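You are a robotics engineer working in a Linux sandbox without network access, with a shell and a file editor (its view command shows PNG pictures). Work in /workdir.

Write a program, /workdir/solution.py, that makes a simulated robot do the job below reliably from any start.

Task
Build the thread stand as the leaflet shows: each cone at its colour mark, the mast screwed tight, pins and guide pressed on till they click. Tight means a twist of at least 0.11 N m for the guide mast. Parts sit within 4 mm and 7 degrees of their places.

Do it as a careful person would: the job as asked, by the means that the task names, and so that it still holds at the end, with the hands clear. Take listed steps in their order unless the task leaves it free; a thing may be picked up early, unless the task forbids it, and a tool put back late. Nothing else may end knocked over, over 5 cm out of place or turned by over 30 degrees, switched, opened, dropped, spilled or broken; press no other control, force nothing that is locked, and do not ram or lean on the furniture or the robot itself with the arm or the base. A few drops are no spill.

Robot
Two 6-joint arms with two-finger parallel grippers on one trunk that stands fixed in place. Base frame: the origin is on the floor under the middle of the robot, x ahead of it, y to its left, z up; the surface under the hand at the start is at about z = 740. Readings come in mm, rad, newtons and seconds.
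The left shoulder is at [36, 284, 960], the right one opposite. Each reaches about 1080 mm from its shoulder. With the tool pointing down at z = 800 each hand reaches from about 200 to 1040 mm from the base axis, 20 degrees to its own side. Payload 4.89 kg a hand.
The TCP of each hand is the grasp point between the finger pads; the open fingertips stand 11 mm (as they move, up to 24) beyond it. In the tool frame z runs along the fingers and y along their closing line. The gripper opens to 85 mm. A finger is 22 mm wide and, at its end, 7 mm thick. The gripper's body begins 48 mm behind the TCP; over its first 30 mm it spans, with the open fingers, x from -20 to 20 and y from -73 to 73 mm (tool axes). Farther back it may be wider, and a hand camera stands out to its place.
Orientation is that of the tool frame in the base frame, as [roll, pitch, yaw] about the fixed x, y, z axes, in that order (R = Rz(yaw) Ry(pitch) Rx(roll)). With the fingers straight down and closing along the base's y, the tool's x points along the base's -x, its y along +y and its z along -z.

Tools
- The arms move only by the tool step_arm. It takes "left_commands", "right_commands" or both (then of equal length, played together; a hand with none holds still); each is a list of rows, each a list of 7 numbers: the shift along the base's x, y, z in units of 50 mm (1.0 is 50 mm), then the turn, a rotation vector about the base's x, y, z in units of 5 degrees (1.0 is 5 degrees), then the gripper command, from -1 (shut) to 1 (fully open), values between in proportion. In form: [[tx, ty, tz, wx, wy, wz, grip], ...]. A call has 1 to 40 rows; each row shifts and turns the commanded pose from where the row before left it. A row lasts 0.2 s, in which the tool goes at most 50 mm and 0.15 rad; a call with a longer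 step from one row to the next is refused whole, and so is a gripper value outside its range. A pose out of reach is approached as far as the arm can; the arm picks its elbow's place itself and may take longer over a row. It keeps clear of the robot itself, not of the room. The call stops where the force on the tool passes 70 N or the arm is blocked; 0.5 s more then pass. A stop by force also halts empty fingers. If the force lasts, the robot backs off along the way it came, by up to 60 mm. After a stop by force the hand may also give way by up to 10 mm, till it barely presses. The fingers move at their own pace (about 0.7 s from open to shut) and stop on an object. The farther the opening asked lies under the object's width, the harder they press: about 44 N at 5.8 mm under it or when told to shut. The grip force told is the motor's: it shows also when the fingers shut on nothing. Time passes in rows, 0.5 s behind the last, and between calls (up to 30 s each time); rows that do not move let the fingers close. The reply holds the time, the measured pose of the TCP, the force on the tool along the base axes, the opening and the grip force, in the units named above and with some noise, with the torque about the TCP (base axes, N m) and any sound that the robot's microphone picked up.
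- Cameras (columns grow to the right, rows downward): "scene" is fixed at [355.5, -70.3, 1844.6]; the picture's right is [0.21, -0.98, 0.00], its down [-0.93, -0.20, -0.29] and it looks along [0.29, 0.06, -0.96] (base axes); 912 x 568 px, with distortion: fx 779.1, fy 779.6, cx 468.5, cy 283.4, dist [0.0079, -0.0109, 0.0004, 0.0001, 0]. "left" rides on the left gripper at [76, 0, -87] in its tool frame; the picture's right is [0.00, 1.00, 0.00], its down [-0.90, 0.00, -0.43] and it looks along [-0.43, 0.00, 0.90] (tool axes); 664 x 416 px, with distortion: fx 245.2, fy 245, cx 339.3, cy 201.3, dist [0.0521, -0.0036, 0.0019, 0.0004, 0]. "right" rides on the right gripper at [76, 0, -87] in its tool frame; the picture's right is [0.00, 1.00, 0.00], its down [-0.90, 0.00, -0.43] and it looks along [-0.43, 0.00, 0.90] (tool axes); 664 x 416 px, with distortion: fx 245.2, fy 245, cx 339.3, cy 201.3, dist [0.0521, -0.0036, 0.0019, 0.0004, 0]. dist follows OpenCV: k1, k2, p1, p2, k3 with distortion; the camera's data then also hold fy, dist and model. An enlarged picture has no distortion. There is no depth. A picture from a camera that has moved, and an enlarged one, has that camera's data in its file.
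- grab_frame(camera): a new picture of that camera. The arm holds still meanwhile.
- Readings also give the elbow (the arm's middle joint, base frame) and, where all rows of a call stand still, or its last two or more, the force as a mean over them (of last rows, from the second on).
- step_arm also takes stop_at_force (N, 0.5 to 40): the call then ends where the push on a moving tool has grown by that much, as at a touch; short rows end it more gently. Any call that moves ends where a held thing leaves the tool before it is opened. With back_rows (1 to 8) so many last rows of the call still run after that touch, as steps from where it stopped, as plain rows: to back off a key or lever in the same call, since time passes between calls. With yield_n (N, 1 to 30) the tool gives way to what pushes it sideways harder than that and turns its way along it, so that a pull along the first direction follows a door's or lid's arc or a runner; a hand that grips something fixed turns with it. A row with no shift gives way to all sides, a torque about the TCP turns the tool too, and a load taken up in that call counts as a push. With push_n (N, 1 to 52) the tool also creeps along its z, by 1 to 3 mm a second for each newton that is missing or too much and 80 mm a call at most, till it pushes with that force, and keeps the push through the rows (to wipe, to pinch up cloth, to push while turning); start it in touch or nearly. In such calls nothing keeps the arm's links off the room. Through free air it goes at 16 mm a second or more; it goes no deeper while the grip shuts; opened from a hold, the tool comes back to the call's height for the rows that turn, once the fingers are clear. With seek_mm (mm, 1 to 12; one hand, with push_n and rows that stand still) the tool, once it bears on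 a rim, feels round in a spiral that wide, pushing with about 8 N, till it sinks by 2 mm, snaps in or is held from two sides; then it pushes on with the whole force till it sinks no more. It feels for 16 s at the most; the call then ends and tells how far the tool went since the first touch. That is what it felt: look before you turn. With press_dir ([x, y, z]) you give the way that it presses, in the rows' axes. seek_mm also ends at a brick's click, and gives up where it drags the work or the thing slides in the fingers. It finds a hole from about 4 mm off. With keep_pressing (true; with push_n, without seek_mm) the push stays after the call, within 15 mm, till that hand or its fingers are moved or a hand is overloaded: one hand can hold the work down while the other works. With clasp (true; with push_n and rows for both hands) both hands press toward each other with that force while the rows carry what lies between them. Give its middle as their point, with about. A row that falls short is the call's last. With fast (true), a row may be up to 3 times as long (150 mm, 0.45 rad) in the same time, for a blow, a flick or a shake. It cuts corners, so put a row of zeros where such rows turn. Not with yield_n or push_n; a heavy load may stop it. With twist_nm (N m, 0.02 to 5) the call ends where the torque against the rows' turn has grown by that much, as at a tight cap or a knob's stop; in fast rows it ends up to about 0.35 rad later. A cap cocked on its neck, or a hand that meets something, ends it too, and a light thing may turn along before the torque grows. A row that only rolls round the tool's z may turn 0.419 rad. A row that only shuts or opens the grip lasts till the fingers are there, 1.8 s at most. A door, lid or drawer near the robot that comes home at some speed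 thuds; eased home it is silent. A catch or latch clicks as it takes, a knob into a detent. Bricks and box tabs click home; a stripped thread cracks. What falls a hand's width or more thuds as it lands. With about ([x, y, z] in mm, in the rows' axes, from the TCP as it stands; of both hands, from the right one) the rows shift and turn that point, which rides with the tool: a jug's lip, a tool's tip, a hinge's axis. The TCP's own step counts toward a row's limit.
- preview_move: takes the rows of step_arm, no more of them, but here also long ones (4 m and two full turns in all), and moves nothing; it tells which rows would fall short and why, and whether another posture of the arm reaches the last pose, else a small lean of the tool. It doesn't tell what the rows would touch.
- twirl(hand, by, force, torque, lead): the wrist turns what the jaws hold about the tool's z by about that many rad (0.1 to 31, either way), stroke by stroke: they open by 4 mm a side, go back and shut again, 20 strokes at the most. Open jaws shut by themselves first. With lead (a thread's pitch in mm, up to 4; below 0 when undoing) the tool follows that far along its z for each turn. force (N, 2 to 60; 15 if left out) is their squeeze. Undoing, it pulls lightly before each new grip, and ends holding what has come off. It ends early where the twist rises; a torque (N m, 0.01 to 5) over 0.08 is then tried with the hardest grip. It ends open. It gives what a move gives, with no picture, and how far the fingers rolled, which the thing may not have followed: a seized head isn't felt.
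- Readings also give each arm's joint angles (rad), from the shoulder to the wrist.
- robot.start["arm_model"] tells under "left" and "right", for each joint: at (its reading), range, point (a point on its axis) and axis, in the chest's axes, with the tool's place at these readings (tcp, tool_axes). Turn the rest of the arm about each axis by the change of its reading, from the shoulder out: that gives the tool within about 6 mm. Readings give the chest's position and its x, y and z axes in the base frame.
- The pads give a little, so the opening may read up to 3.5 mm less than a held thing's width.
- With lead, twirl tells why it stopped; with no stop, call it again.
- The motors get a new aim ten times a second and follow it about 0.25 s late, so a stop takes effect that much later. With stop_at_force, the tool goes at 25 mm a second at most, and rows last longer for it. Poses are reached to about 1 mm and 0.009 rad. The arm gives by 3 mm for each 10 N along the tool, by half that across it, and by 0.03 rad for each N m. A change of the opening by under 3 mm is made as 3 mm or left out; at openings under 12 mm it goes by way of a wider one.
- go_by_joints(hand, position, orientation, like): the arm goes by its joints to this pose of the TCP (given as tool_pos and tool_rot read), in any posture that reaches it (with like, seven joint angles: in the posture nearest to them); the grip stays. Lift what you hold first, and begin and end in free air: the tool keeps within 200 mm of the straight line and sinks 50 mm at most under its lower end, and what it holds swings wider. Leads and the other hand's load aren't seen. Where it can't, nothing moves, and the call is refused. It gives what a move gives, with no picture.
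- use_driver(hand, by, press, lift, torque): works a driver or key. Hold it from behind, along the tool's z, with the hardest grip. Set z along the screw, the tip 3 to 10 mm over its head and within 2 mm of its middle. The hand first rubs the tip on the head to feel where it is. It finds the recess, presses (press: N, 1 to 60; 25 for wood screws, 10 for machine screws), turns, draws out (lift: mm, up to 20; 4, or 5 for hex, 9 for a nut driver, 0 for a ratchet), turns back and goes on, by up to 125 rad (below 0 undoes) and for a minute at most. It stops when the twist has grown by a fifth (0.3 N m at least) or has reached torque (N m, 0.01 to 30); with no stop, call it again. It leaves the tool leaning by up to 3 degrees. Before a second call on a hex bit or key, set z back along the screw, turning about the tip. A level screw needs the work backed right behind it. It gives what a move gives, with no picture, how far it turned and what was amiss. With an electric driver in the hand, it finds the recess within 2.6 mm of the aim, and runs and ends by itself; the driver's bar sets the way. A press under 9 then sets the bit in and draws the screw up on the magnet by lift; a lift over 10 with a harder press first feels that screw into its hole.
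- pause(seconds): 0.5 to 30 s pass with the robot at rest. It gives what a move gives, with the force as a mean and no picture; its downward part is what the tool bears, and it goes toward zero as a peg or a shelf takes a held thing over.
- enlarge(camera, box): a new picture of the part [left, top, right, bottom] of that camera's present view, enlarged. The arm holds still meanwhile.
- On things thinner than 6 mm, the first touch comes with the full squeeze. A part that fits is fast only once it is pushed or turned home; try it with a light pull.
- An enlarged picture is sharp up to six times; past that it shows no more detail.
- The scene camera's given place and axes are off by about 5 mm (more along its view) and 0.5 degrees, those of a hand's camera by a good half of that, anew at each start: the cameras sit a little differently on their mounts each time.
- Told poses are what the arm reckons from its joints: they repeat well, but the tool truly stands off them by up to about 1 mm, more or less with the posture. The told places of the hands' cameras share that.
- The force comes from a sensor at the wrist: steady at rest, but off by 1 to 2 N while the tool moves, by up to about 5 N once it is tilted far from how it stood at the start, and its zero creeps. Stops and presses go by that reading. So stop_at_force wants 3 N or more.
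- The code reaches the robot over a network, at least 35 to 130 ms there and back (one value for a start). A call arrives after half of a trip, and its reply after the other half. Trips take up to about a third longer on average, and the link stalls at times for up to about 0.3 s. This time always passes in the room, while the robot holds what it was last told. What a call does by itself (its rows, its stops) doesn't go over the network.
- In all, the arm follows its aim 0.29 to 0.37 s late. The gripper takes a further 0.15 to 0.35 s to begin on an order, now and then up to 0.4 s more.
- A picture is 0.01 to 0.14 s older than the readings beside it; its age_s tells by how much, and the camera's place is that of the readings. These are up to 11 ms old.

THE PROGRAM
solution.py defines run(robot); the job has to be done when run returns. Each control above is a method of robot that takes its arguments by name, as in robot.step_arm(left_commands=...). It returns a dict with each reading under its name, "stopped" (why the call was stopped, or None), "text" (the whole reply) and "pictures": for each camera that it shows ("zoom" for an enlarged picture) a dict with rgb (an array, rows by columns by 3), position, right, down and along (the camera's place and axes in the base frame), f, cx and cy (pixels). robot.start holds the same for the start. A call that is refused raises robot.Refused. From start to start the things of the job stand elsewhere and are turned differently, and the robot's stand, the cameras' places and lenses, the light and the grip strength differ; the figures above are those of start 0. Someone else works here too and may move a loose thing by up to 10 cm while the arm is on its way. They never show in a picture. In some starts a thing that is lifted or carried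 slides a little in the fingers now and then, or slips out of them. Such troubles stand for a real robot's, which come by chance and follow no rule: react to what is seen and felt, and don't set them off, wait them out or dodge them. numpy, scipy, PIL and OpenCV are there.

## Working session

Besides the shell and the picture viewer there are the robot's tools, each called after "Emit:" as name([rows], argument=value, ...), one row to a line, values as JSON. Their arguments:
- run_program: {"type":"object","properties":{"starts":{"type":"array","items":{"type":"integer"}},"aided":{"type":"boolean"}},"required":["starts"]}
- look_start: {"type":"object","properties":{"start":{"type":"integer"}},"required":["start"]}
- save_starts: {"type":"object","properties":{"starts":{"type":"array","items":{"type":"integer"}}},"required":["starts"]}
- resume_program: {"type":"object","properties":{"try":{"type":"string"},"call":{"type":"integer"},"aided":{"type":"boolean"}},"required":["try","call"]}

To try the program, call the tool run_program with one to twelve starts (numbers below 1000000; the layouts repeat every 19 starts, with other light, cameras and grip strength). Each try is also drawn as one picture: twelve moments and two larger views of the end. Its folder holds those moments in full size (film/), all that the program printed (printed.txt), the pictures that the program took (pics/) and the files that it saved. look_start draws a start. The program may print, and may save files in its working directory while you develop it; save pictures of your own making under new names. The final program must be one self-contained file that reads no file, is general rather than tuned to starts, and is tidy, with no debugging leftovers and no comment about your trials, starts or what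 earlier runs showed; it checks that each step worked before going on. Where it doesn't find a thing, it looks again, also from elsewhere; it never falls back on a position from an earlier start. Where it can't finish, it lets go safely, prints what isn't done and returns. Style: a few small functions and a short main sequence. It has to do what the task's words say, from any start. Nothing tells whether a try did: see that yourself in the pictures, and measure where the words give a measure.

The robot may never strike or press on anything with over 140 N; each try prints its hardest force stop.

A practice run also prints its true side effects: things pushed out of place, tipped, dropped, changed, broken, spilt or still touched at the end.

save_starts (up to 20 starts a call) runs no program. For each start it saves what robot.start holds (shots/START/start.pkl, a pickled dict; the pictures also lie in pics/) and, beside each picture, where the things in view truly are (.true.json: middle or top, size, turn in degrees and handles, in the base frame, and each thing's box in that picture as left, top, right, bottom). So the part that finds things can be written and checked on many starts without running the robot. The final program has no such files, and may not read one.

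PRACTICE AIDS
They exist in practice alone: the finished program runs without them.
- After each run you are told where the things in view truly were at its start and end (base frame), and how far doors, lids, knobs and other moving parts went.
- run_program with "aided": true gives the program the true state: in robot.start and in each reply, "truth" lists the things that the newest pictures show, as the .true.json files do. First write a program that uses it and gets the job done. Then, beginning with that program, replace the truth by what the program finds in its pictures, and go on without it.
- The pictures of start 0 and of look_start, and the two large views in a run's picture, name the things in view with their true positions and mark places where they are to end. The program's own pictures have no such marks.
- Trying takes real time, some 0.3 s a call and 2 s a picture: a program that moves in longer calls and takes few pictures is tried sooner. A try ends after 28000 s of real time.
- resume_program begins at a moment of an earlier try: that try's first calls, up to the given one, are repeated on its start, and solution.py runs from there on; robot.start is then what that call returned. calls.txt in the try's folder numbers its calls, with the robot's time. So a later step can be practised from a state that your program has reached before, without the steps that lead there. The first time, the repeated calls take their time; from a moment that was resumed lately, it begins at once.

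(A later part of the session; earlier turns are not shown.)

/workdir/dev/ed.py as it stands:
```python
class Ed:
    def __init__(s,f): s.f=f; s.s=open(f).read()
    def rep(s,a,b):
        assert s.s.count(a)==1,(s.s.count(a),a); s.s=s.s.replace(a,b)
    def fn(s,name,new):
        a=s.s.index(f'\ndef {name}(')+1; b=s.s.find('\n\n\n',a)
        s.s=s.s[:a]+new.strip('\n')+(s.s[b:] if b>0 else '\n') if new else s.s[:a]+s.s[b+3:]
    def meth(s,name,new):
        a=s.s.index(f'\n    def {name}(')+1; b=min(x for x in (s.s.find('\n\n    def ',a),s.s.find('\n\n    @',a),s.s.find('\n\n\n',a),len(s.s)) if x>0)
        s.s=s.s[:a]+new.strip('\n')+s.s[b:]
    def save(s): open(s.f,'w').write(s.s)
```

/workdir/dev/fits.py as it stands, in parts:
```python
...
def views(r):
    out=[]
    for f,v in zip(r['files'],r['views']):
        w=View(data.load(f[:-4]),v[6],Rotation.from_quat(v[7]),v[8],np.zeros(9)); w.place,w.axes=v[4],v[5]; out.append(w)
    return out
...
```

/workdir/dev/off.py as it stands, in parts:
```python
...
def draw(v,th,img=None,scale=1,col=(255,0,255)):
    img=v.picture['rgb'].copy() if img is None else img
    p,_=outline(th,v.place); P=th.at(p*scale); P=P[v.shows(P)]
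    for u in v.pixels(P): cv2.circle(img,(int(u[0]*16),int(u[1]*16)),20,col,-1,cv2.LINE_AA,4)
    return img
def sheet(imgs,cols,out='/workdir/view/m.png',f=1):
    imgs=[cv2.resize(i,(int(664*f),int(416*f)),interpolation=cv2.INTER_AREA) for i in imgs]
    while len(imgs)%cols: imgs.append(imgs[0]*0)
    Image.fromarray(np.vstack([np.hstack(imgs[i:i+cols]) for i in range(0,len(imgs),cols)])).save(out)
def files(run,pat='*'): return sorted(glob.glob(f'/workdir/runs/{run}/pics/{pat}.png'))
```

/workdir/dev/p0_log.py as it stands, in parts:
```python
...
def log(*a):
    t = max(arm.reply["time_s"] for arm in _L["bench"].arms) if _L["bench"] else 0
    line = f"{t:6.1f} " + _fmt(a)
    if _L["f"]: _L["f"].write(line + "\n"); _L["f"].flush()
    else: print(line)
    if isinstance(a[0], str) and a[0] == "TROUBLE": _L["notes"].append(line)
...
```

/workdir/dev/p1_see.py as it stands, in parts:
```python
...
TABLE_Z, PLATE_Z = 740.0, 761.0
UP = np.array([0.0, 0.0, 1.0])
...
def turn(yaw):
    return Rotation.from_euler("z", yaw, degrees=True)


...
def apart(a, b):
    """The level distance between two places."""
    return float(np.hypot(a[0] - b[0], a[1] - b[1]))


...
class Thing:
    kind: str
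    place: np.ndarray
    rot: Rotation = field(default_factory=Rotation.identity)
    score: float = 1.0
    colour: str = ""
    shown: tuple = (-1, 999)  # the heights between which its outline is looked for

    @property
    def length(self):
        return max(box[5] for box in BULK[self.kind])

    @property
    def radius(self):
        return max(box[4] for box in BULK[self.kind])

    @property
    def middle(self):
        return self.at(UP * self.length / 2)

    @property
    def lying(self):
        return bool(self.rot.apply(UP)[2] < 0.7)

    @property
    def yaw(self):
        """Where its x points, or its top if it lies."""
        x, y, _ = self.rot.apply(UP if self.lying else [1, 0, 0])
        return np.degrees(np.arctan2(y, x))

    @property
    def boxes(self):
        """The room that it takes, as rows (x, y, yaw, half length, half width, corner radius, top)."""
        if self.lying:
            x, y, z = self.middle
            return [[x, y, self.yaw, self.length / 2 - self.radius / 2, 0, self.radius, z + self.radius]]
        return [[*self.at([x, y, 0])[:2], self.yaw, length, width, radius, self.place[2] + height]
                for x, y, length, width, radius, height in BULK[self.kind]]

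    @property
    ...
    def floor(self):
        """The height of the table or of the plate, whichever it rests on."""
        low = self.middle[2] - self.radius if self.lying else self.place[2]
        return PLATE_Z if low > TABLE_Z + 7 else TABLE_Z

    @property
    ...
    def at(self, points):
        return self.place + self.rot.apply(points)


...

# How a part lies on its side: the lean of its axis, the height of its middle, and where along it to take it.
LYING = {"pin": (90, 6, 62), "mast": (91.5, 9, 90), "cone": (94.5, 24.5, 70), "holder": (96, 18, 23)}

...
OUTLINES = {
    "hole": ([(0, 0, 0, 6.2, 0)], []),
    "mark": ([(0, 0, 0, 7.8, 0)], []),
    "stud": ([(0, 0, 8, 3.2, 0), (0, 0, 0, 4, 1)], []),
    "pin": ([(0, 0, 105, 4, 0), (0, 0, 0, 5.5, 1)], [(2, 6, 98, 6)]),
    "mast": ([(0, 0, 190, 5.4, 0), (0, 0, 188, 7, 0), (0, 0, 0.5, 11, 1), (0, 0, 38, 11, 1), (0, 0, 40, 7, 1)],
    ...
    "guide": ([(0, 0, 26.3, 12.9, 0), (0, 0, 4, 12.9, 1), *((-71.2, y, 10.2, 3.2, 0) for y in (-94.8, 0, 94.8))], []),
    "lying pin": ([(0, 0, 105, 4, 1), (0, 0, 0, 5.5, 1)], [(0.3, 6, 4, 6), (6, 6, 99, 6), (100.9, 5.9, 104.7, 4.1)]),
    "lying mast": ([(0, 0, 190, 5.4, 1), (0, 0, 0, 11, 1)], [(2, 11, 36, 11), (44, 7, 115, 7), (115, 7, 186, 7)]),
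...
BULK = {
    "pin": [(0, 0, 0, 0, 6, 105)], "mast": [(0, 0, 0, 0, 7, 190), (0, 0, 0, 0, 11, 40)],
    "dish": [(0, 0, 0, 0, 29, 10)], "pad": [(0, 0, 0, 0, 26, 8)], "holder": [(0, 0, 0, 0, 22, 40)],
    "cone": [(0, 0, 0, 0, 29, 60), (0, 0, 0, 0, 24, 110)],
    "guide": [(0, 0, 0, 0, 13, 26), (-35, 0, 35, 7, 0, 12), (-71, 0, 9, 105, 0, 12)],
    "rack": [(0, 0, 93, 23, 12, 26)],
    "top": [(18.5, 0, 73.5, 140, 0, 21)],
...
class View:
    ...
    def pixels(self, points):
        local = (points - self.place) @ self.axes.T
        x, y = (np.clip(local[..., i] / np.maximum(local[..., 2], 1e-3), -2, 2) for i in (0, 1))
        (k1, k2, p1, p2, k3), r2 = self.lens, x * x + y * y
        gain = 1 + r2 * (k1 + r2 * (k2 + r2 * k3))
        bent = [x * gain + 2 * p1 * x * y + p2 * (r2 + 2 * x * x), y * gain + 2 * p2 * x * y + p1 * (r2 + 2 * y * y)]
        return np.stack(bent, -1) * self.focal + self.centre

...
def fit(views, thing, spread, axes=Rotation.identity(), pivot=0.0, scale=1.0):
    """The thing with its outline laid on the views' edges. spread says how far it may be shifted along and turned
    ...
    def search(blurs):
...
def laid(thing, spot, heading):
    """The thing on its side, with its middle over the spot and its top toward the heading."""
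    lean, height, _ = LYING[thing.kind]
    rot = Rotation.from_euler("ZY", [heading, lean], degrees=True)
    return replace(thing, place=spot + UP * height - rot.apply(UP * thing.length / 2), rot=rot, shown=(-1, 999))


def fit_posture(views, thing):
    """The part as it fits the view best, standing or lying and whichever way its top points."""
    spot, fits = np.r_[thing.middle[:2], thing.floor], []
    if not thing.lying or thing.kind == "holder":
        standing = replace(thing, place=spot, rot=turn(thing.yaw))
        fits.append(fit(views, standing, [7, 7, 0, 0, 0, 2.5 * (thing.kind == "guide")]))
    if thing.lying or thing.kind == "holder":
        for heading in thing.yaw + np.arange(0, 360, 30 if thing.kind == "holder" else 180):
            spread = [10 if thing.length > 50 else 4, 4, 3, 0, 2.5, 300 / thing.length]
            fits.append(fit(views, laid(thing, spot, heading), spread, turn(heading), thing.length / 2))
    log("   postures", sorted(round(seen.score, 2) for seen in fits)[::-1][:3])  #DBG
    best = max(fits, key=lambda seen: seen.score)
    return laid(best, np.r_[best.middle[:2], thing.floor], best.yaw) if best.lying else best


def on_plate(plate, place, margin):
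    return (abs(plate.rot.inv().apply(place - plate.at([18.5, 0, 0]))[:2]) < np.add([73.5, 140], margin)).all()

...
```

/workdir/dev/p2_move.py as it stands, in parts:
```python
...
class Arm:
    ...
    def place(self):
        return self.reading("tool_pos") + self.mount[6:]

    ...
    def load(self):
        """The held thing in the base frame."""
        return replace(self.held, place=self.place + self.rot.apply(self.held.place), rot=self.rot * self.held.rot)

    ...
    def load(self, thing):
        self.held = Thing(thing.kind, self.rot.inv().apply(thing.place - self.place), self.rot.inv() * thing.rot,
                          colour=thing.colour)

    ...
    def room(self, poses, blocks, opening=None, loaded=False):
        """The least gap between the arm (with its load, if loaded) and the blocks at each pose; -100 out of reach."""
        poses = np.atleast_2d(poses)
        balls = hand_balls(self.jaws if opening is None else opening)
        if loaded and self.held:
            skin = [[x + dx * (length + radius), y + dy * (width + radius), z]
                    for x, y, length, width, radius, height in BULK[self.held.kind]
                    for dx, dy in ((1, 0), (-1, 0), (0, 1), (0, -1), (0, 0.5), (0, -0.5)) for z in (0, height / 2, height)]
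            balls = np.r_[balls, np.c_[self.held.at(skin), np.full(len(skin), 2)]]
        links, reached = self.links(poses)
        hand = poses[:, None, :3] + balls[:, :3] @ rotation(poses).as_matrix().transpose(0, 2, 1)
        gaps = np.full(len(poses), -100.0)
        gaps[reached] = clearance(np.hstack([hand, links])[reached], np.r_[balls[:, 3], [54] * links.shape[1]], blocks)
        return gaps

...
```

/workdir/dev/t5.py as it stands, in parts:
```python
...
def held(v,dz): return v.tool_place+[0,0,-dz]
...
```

View /workdir/view/m.png

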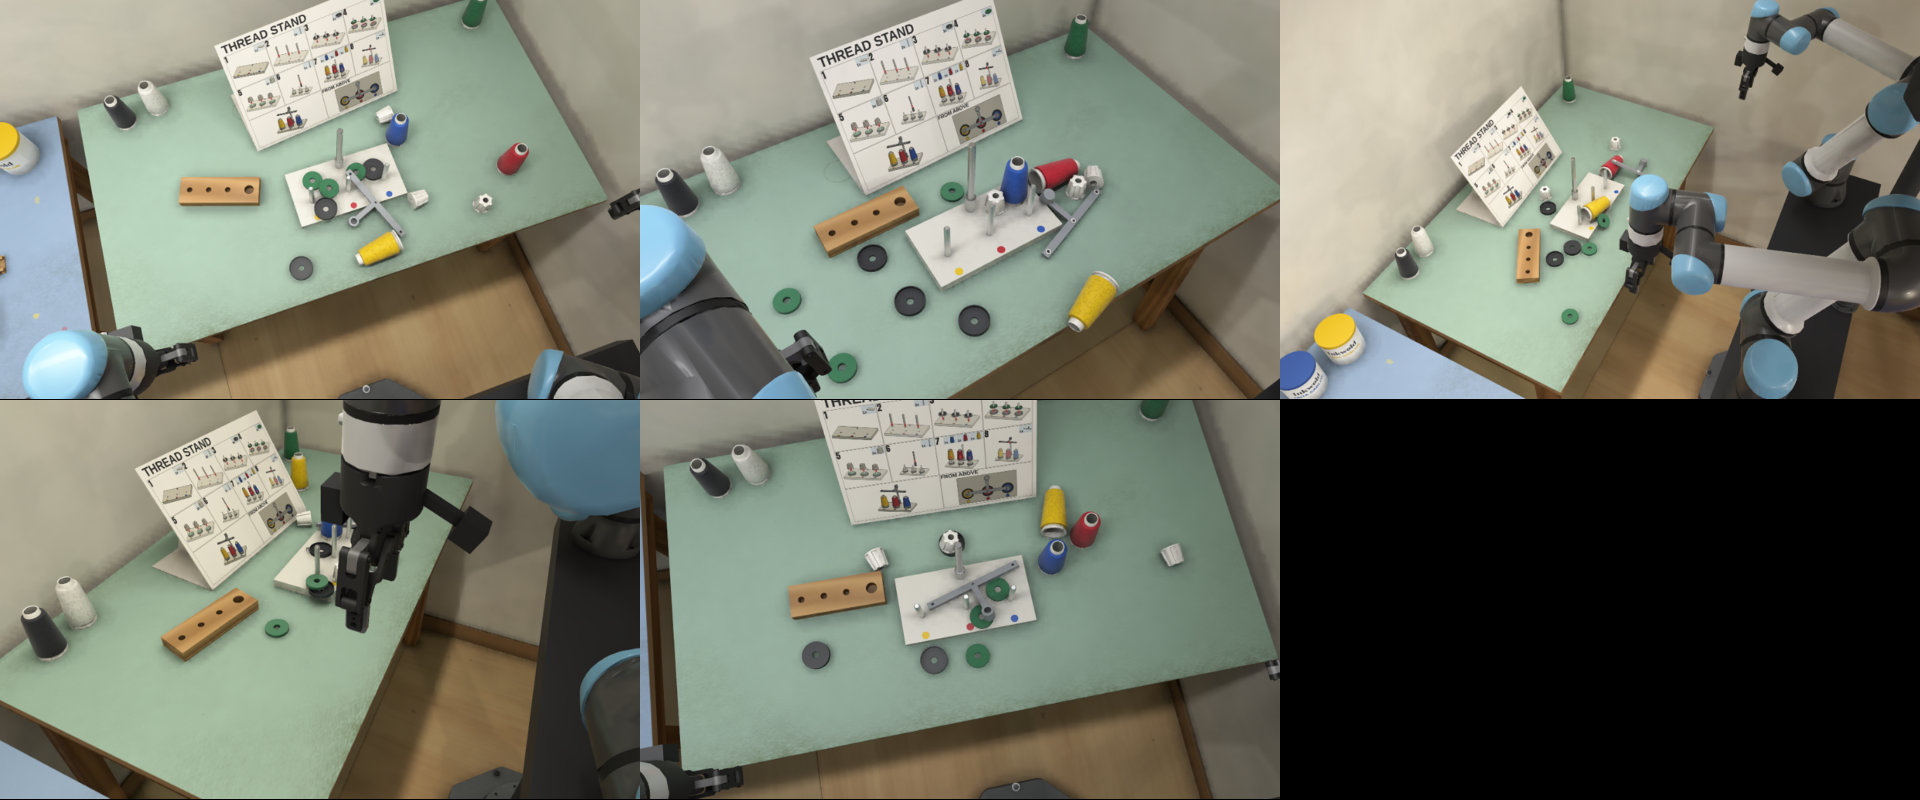

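```bash
cd /workdir/dev; python3 fits.py 019_start216:262.2 019_start215:295.2 019_start214:262.2 019_start214:241.0 019_start219:302.0 021_start304:285.0 && echo ok
```

```text
ok
```

View /workdir/view/m.png

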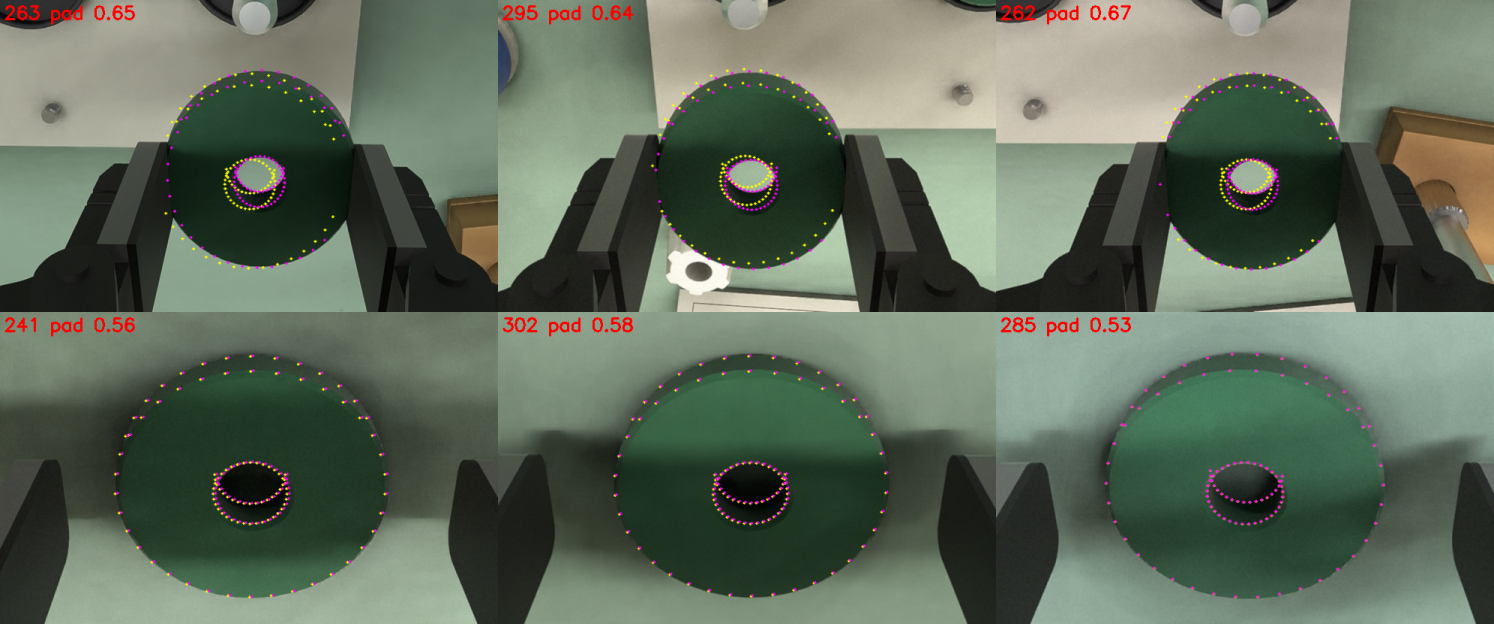

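```bash
cd /workdir/dev; python3 - <<'E'
from ed import Ed
e=Ed('p1_see.py')
e.rep('''    @property
    def lying(self):
        return bool(self.rot.apply(UP)[2] < 0.7)

    @property
    def yaw(self):
        """Where its x points, or its top if it lies."""
        x, y, _ = self.rot.apply(UP if self.lying else [1, 0, 0])
''','''    @property
    def lying(self):
        """On its side or upside down."""
        return bool(self.rot.apply(UP)[2] < 0.7)

    @property
    def inverted(self):
        return bool(self.rot.apply(UP)[2] < -0.7)

    @property
    def sideways(self):
        return self.lying and not self.inverted

    @property
    def yaw(self):
        """Where its x points, or its top if it is on its side."""
        x, y, _ = self.rot.apply(UP if self.sideways else [1, 0, 0])
''')
e.rep('''        if self.lying:
            x, y, z = self.middle
            return [[x, y, self.yaw, self.length / 2 - self.radius / 2, 0, self.radius, z + self.radius]]
        return [[*self.at([x, y, 0])[:2], self.yaw, length, width, radius, self.place[2] + height]
                for x, y, length, width, radius, height in BULK[self.kind]]
''','''        if self.sideways:
            return [[*self.middle[:2], self.yaw, (self.length - self.radius) / 2, 0, self.radius, self.bottom + 2 * self.radius]]
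        return [[*self.at([x, y, 0])[:2], self.yaw, length, width, radius, self.bottom + height]
                for x, y, length, width, radius, height in BULK[self.kind]]

    @property
    def skin(self):
        """Points that span the room it takes."""
        return self.at([[x + dx * (length + radius), y + dy * (width + radius), z]
                        for x, y, length, width, radius, height in BULK[self.kind] for z in (0, height / 2, height)
                        for dx, dy in ((1, 0), (-1, 0), (0, 1), (0, -1), (0, 0.5), (0, -0.5))])

    @property
    def bottom(self):
        return self.middle[2] - (self.radius if self.sideways else self.length / 2)
''')
e.rep('''        low = self.middle[2] - self.radius if self.lying else self.place[2]
        return PLATE_Z if low > TABLE_Z + 7 else TABLE_Z
''','''        return PLATE_Z if self.bottom > TABLE_Z + 7 else TABLE_Z
''')
e.rep('''# How a part lies on its side: the lean of its axis, the height of its middle, and where along it to take it.
LYING = {"pin": (90, 6, 62), "mast": (91.5, 9, 90), "cone": (94.5, 24.5, 70), "holder": (96, 18, 23)}''',
'''# How a part lies when it has fallen over: the lean of its axis, the height of its middle, and where along it to take it.
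LYING = {"pin": (90, 6, 62), "mast": (91.5, 9, 90), "cone": (94.5, 24.5, 70), "holder": (96, 18, 23),
         "dish": (180, 5, 5), "guide": (165.5, 16, 13)}''')
e.rep('''    "lying pin": ([(0, 0, 105''','''    "lying dish": ([(0, 0, 0.4, 29, 0), (0, 0, 9.6, 29, 1), (0, 0, 0.4, 6.9, 0), (0, 0, 3.3, 6.9, -1)], []),
    "lying guide": ([(0, 0, 0, 12.9, 0), (0, 0, 0, 7.2, 0), (0, 0, 26, 12.9, 1),
                     *((-71.2, y, 2, 3.2, 0) for y in (-94.8, 0, 94.8))], []),
    "lying pin": ([(0, 0, 105''')
e.rep('''    """The thing on its side, with its middle over the spot and its top toward the heading."""
    lean, height, _ = LYING[thing.kind]
    rot = Rotation.from_euler("ZY", [heading, lean], degrees=True)''','''    """The thing fallen over toward the heading, with its middle over the spot."""
    lean, height, _ = LYING[thing.kind]
    rot = Rotation.from_euler("ZYZ", [heading, lean, 180], degrees=True)''')
e.rep('''    "hole": ([(0, 0, 0, 6.2''','''    "hole": ([(0, 0, 0, 6.2''')
e.rep('''    "rack": [(0, 0, 93''','''    "hole": [(0, 0, 0, 0, 6, 0)], "stud": [(0, 0, 0, 0, 4, 8)], "rack": [(0, 0, 93''')
e.save()
e=Ed('p2_move.py')
a=e.s.index('            skin = [[x + dx'); b=e.s.index('        links, reached = self.links')
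e.s=e.s[:a]+'            balls = np.r_[balls, np.pad(self.held.skin, ((0, 0), (0, 1)), constant_values=2)]\n'+e.s[b:]
e.save()
E
grep -n "in BULK else" p3_job.py; cat > t36.py <<'E'
from fits import *
import re,json
def shots(kind):
    out=[]
    for d in sorted(glob.glob('/workdir/runs/021_*')):
        zs=[f for f in files(d.split('/')[-1],'*zoom')]
        for l in open(d+'/log.txt'):
            m=re.search(r'SHOT (\w+) (\w+) \[(.*?)\] \[(.*?)\] (\S+) (\S+)',l)
            if m and m.group(1)==kind: out.append((d,float(l[:6]),np.array(m.group(3).split(),float),np.array(m.group(4).split(','),float),float(m.group(5)),float(m.group(6))))
    return out
if __name__=='__main__':
    ims=[]
    for run,t in (('021_start303',398),('021_start305',198),('021_start307',231),('020_start299',185),('020_start301',192),('020_start302',192)):
        F=[r for r in load(run) if r['T'][1].kind=='dish' and t-25<r['t']<t+1.5 and r['T'][1].score>.45]
        r=F[-1]; v=views(r); th=r['T'][1]
        inv=fit(v,laid(th,th.place,0),[7,7,0,0,0,0]); print(run,round(th.score,2),round(inv.score,2),inv.middle)
        ims.append(draw(v[0],inv))
    F=[r for r in load('018_start114') if r['T'][1].kind=='guide']; F.sort(key=lambda r:-r['T'][1].score*(r['t']>520))
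    F2=[r for r in load('017_start107') if r['T'][1].kind=='guide']; print([(round(r['t']),round(r['T'][1].score,2)) for r in F[:6]],[(round(r['t']),round(r['T'][1].score,2)) for r in F2][:30])
    ims+=[views(r)[0].picture['rgb'] for r in F[:3]]
    sheet(ims,3,f=.7)
E
python3 t36.py; grep -H "DROPPED guide" ../runs/01[78]*/log.txt | cut -c1-120
```

```text
526:        socket = site.socket.upper(25) if site.socket.kind in BULK else site.socket
021_start303 0.48 0.83 [ 733.44 -164.09  766.  ]
021_start305 0.55 0.88 [735.33 150.89 745.  ]
021_start307 0.51 0.77 [617.98 395.59 745.  ]
020_start299 0.61 0.91 [639.08 281.98 745.  ]
020_start301 0.47 0.84 [712.56 -11.01 766.  ]
020_start302 0.67 0.66 [718.73 167.64 745.  ]
[(531, 0.82), (527, 0.82), (1106, 0.67), (860, 0.67), (1459, 0.67), (1333, 0.66)] [(961, 0.4), (962, 0.68), (966, 0.49), (976, 0.09), (978, 0.12), (981, 0.76), (981, 0.18), (981, 0.11), (986, 0.7), (989, 0.48), (997, 0.63), (997, 0.61), (1004, 0.64), (1004, 0.62), (1018, 0.7), (1035, 0.71)]
../runs/017_start103/log.txt: 796.8 DROPPED guide [764.4 -93.2 1011.3] thud, thud, thud
../runs/017_start107/log.txt: 973.4 DROPPED guide [789.2 -180.9 1012.0] thud
../runs/018_start114/log.txt: 539.0 DROPPED guide [614.3 -224.6 1011.2] thud
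```

View /workdir/view/m.png

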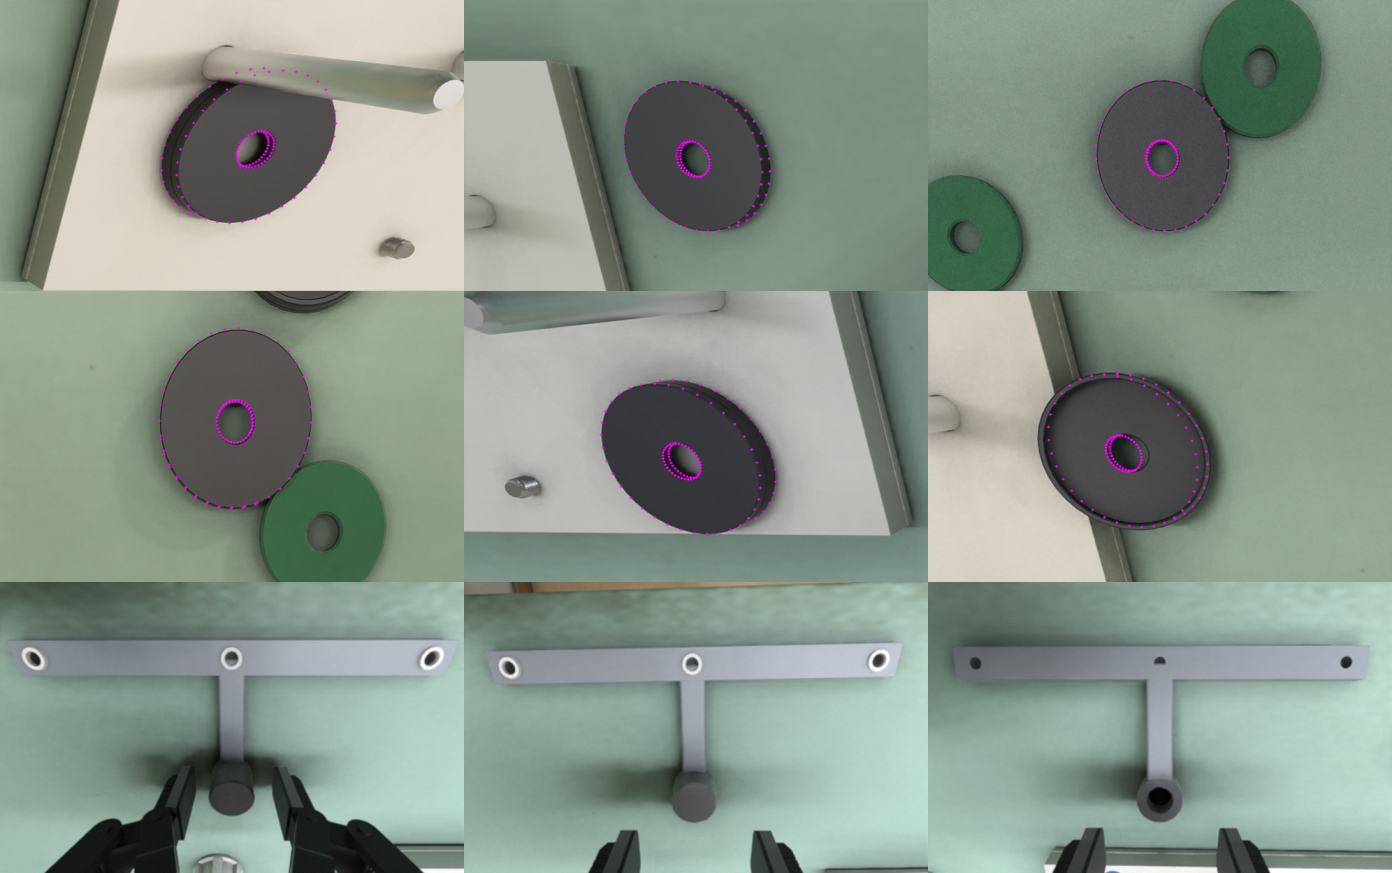

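```bash
cd /workdir/dev; python3 - <<'E'
from ed import Ed
e=Ed('p1_see.py')
e.fn('fit_posture','''
def fit_posture(views, thing):
    """The part as it fits the views best, standing or fallen over and whichever way its top points."""
    spot, squat, fits = np.r_[thing.middle[:2], thing.floor], thing.length < 50, []
    if squat or not thing.lying:
        standing = replace(thing, place=spot, rot=turn(thing.yaw))
        fits.append(fit(views, standing, [6, 6, 0, 0, 0, 2.5 * (thing.kind == "guide")]))
    if thing.kind in ("dish", "guide"):
        fits.append(fit(views, laid(thing, spot, thing.yaw), [6, 6, 0, 0, 0, 2.5 * (thing.kind == "guide")]))
    elif thing.lying or thing.kind == "holder":
        for heading in thing.yaw + np.arange(0, 360, 30 if squat else 180):
            spread = [4 if squat else 10, 4, 3, 0, 2.5, 300 / thing.length]
            fits.append(fit(views, laid(thing, spot, heading), spread, turn(heading), thing.length / 2))
    log("   postures", [round(seen.score, 2) for seen in fits] if len(fits) < 3 else sorted(round(seen.score, 2) for seen in fits)[::-1][:3])  #DBG
    best = max(fits, key=lambda seen: seen.score)
    return laid(best, np.r_[best.middle[:2], thing.floor], best.yaw) if best.lying else best
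''')
e.save()
E
cat > t37.py <<'E'
from fits import *
F=[r for r in load('018_start114') if r['T'][1].kind=='guide' and r['t']>545]; F.sort(key=lambda r:-r['T'][1].score)
pick={}
for r in F:
    if r['T'][1].score>.3: pick.setdefault(tuple(np.round(r['views'][0][0]/25)),r)
rs=list(pick.values())[:6]; V=[views(r)[0] for r in rs]; th=rs[0]['T'][1]
print(th.place,th.yaw,[round(r['t']) for r in rs])
for z in (2,4,6):
  for hole in (6.5,7.2):
    OUTLINES['lying guide']=([(0, 0, 0, 12.9, 0), (0, 0, 0, hole, 0), (0, 0, 26, 12.9, 1),*((-71.2, y, z, 3.2, 0) for y in (-94.8, 0, 94.8))], [])
    f=[fit([v],laid(th,th.place,th.yaw),[6,6,0,0,0,2.5]) for v in V]
    g=fit(V[:3],f[0],[2,2,2,0,2,1],turn(th.yaw),13)
    print(z,hole,[round(x.score,2) for x in f],'|',round(g.score,2),g.middle,np.degrees(np.arccos(g.rot.apply(UP)[2])))
print([round(r['T'][1].score,2) for r in rs])
sheet([draw(v,x) for v,x in zip(V,f)],3,f=.7)
E
python3 t37.py
```

```text
[ 552.63 -151.79  740.  ] 0.5083527797915205 [1106, 628, 619, 632, 748, 1357]
2 6.5 [0.67, 0.0, 0.0, 0.0, 0.59, 0.0] | 0.74 [ 553.1  -151.78  757.74] 165.299436120046
2 7.2 [0.67, 0.0, 0.0, 0.0, 0.59, 0.0] | 0.74 [ 553.17 -151.76  757.54] 165.45143303937925
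4 6.5 [0.46, 0.0, 0.0, 0.0, 0.34, 0.0] | 0.73 [ 552.77 -151.74  757.92] 166.63316541268873
4 7.2 [0.45, 0.0, 0.0, 0.0, 0.34, 0.0] | 0.73 [ 552.85 -151.76  758.05] 166.5970874182518
6 6.5 [0.32, 0.0, 0.0, 0.0, 0.3, 0.0] | 0.7 [ 552.47 -151.74  758.33] 167.81838088262685
6 7.2 [0.35, 0.0, 0.0, 0.0, 0.32, 0.0] | 0.31 [ 555.23 -151.76  754.67] 164.82527588133254
[0.67, 0.63, 0.61, 0.57, 0.57, 0.56]
```

```bash
cd /workdir/dev; cat > t37.py <<'E'
from fits import *
F=[r for r in load('018_start114') if r['T'][1].kind=='guide' and r['t']>545 and apart(r['T'][1].place,[553,-152])<12 and abs(r['T'][1].yaw)<8]; F.sort(key=lambda r:-r['T'][1].score)
pick={}
for r in F: pick.setdefault(tuple(np.round(r['views'][0][0]/25)),r)
rs=list(pick.values())[:6]; V=[views(r)[0] for r in rs]; th=rs[0]['T'][1]
print([(round(r['t']),round(r['T'][1].score,2)) for r in rs])
LYING['guide']=(165.5,17,13)
for z,rr in ((2,3.2),(4,3.2),(4,2.6),(5,3)):
    OUTLINES['lying guide']=([(0, 0, 0, 12.9, 0), (0, 0, 0, 7.1, 0), (0, 0, 26, 12.9, 1),*((-71.2, y, z, rr, 0) for y in (-94.8, 0, 94.8))], [])
    g=fit(V,laid(th,th.place,th.yaw),[2,2,2,0,2,1],turn(th.yaw),13)
    print(z,rr,round(g.score,2),g.middle,np.degrees(np.arccos(g.rot.apply(UP)[2])))
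ims=[]
for v in V[:2]:
    im=draw(v,g); im0=v.picture['rgb']
    for P in (g.at([0,0,5]),g.at([-71,0,4])):
        c=v.pixels(P).astype(int); x0=np.clip(c[0]-64,0,536); y0=np.clip(c[1]-40,0,336); ims+=[im0[y0:y0+80,x0:x0+128],im[y0:y0+80,x0:x0+128]]
sheet(ims,4,f=.55)
E
python3 t37.py
```

```text
[(1106, 0.67), (748, 0.57)]
2 3.2 0.62 [ 553.61 -151.74  757.14] 165.64408770737893
4 3.2 0.61 [ 553.31 -151.73  757.34] 167.00636108420326
4 2.6 0.63 [ 553.21 -151.72  757.4 ] 166.99533919749405
5 3 0.62 [ 553.07 -151.69  757.51] 167.65653037453203
```

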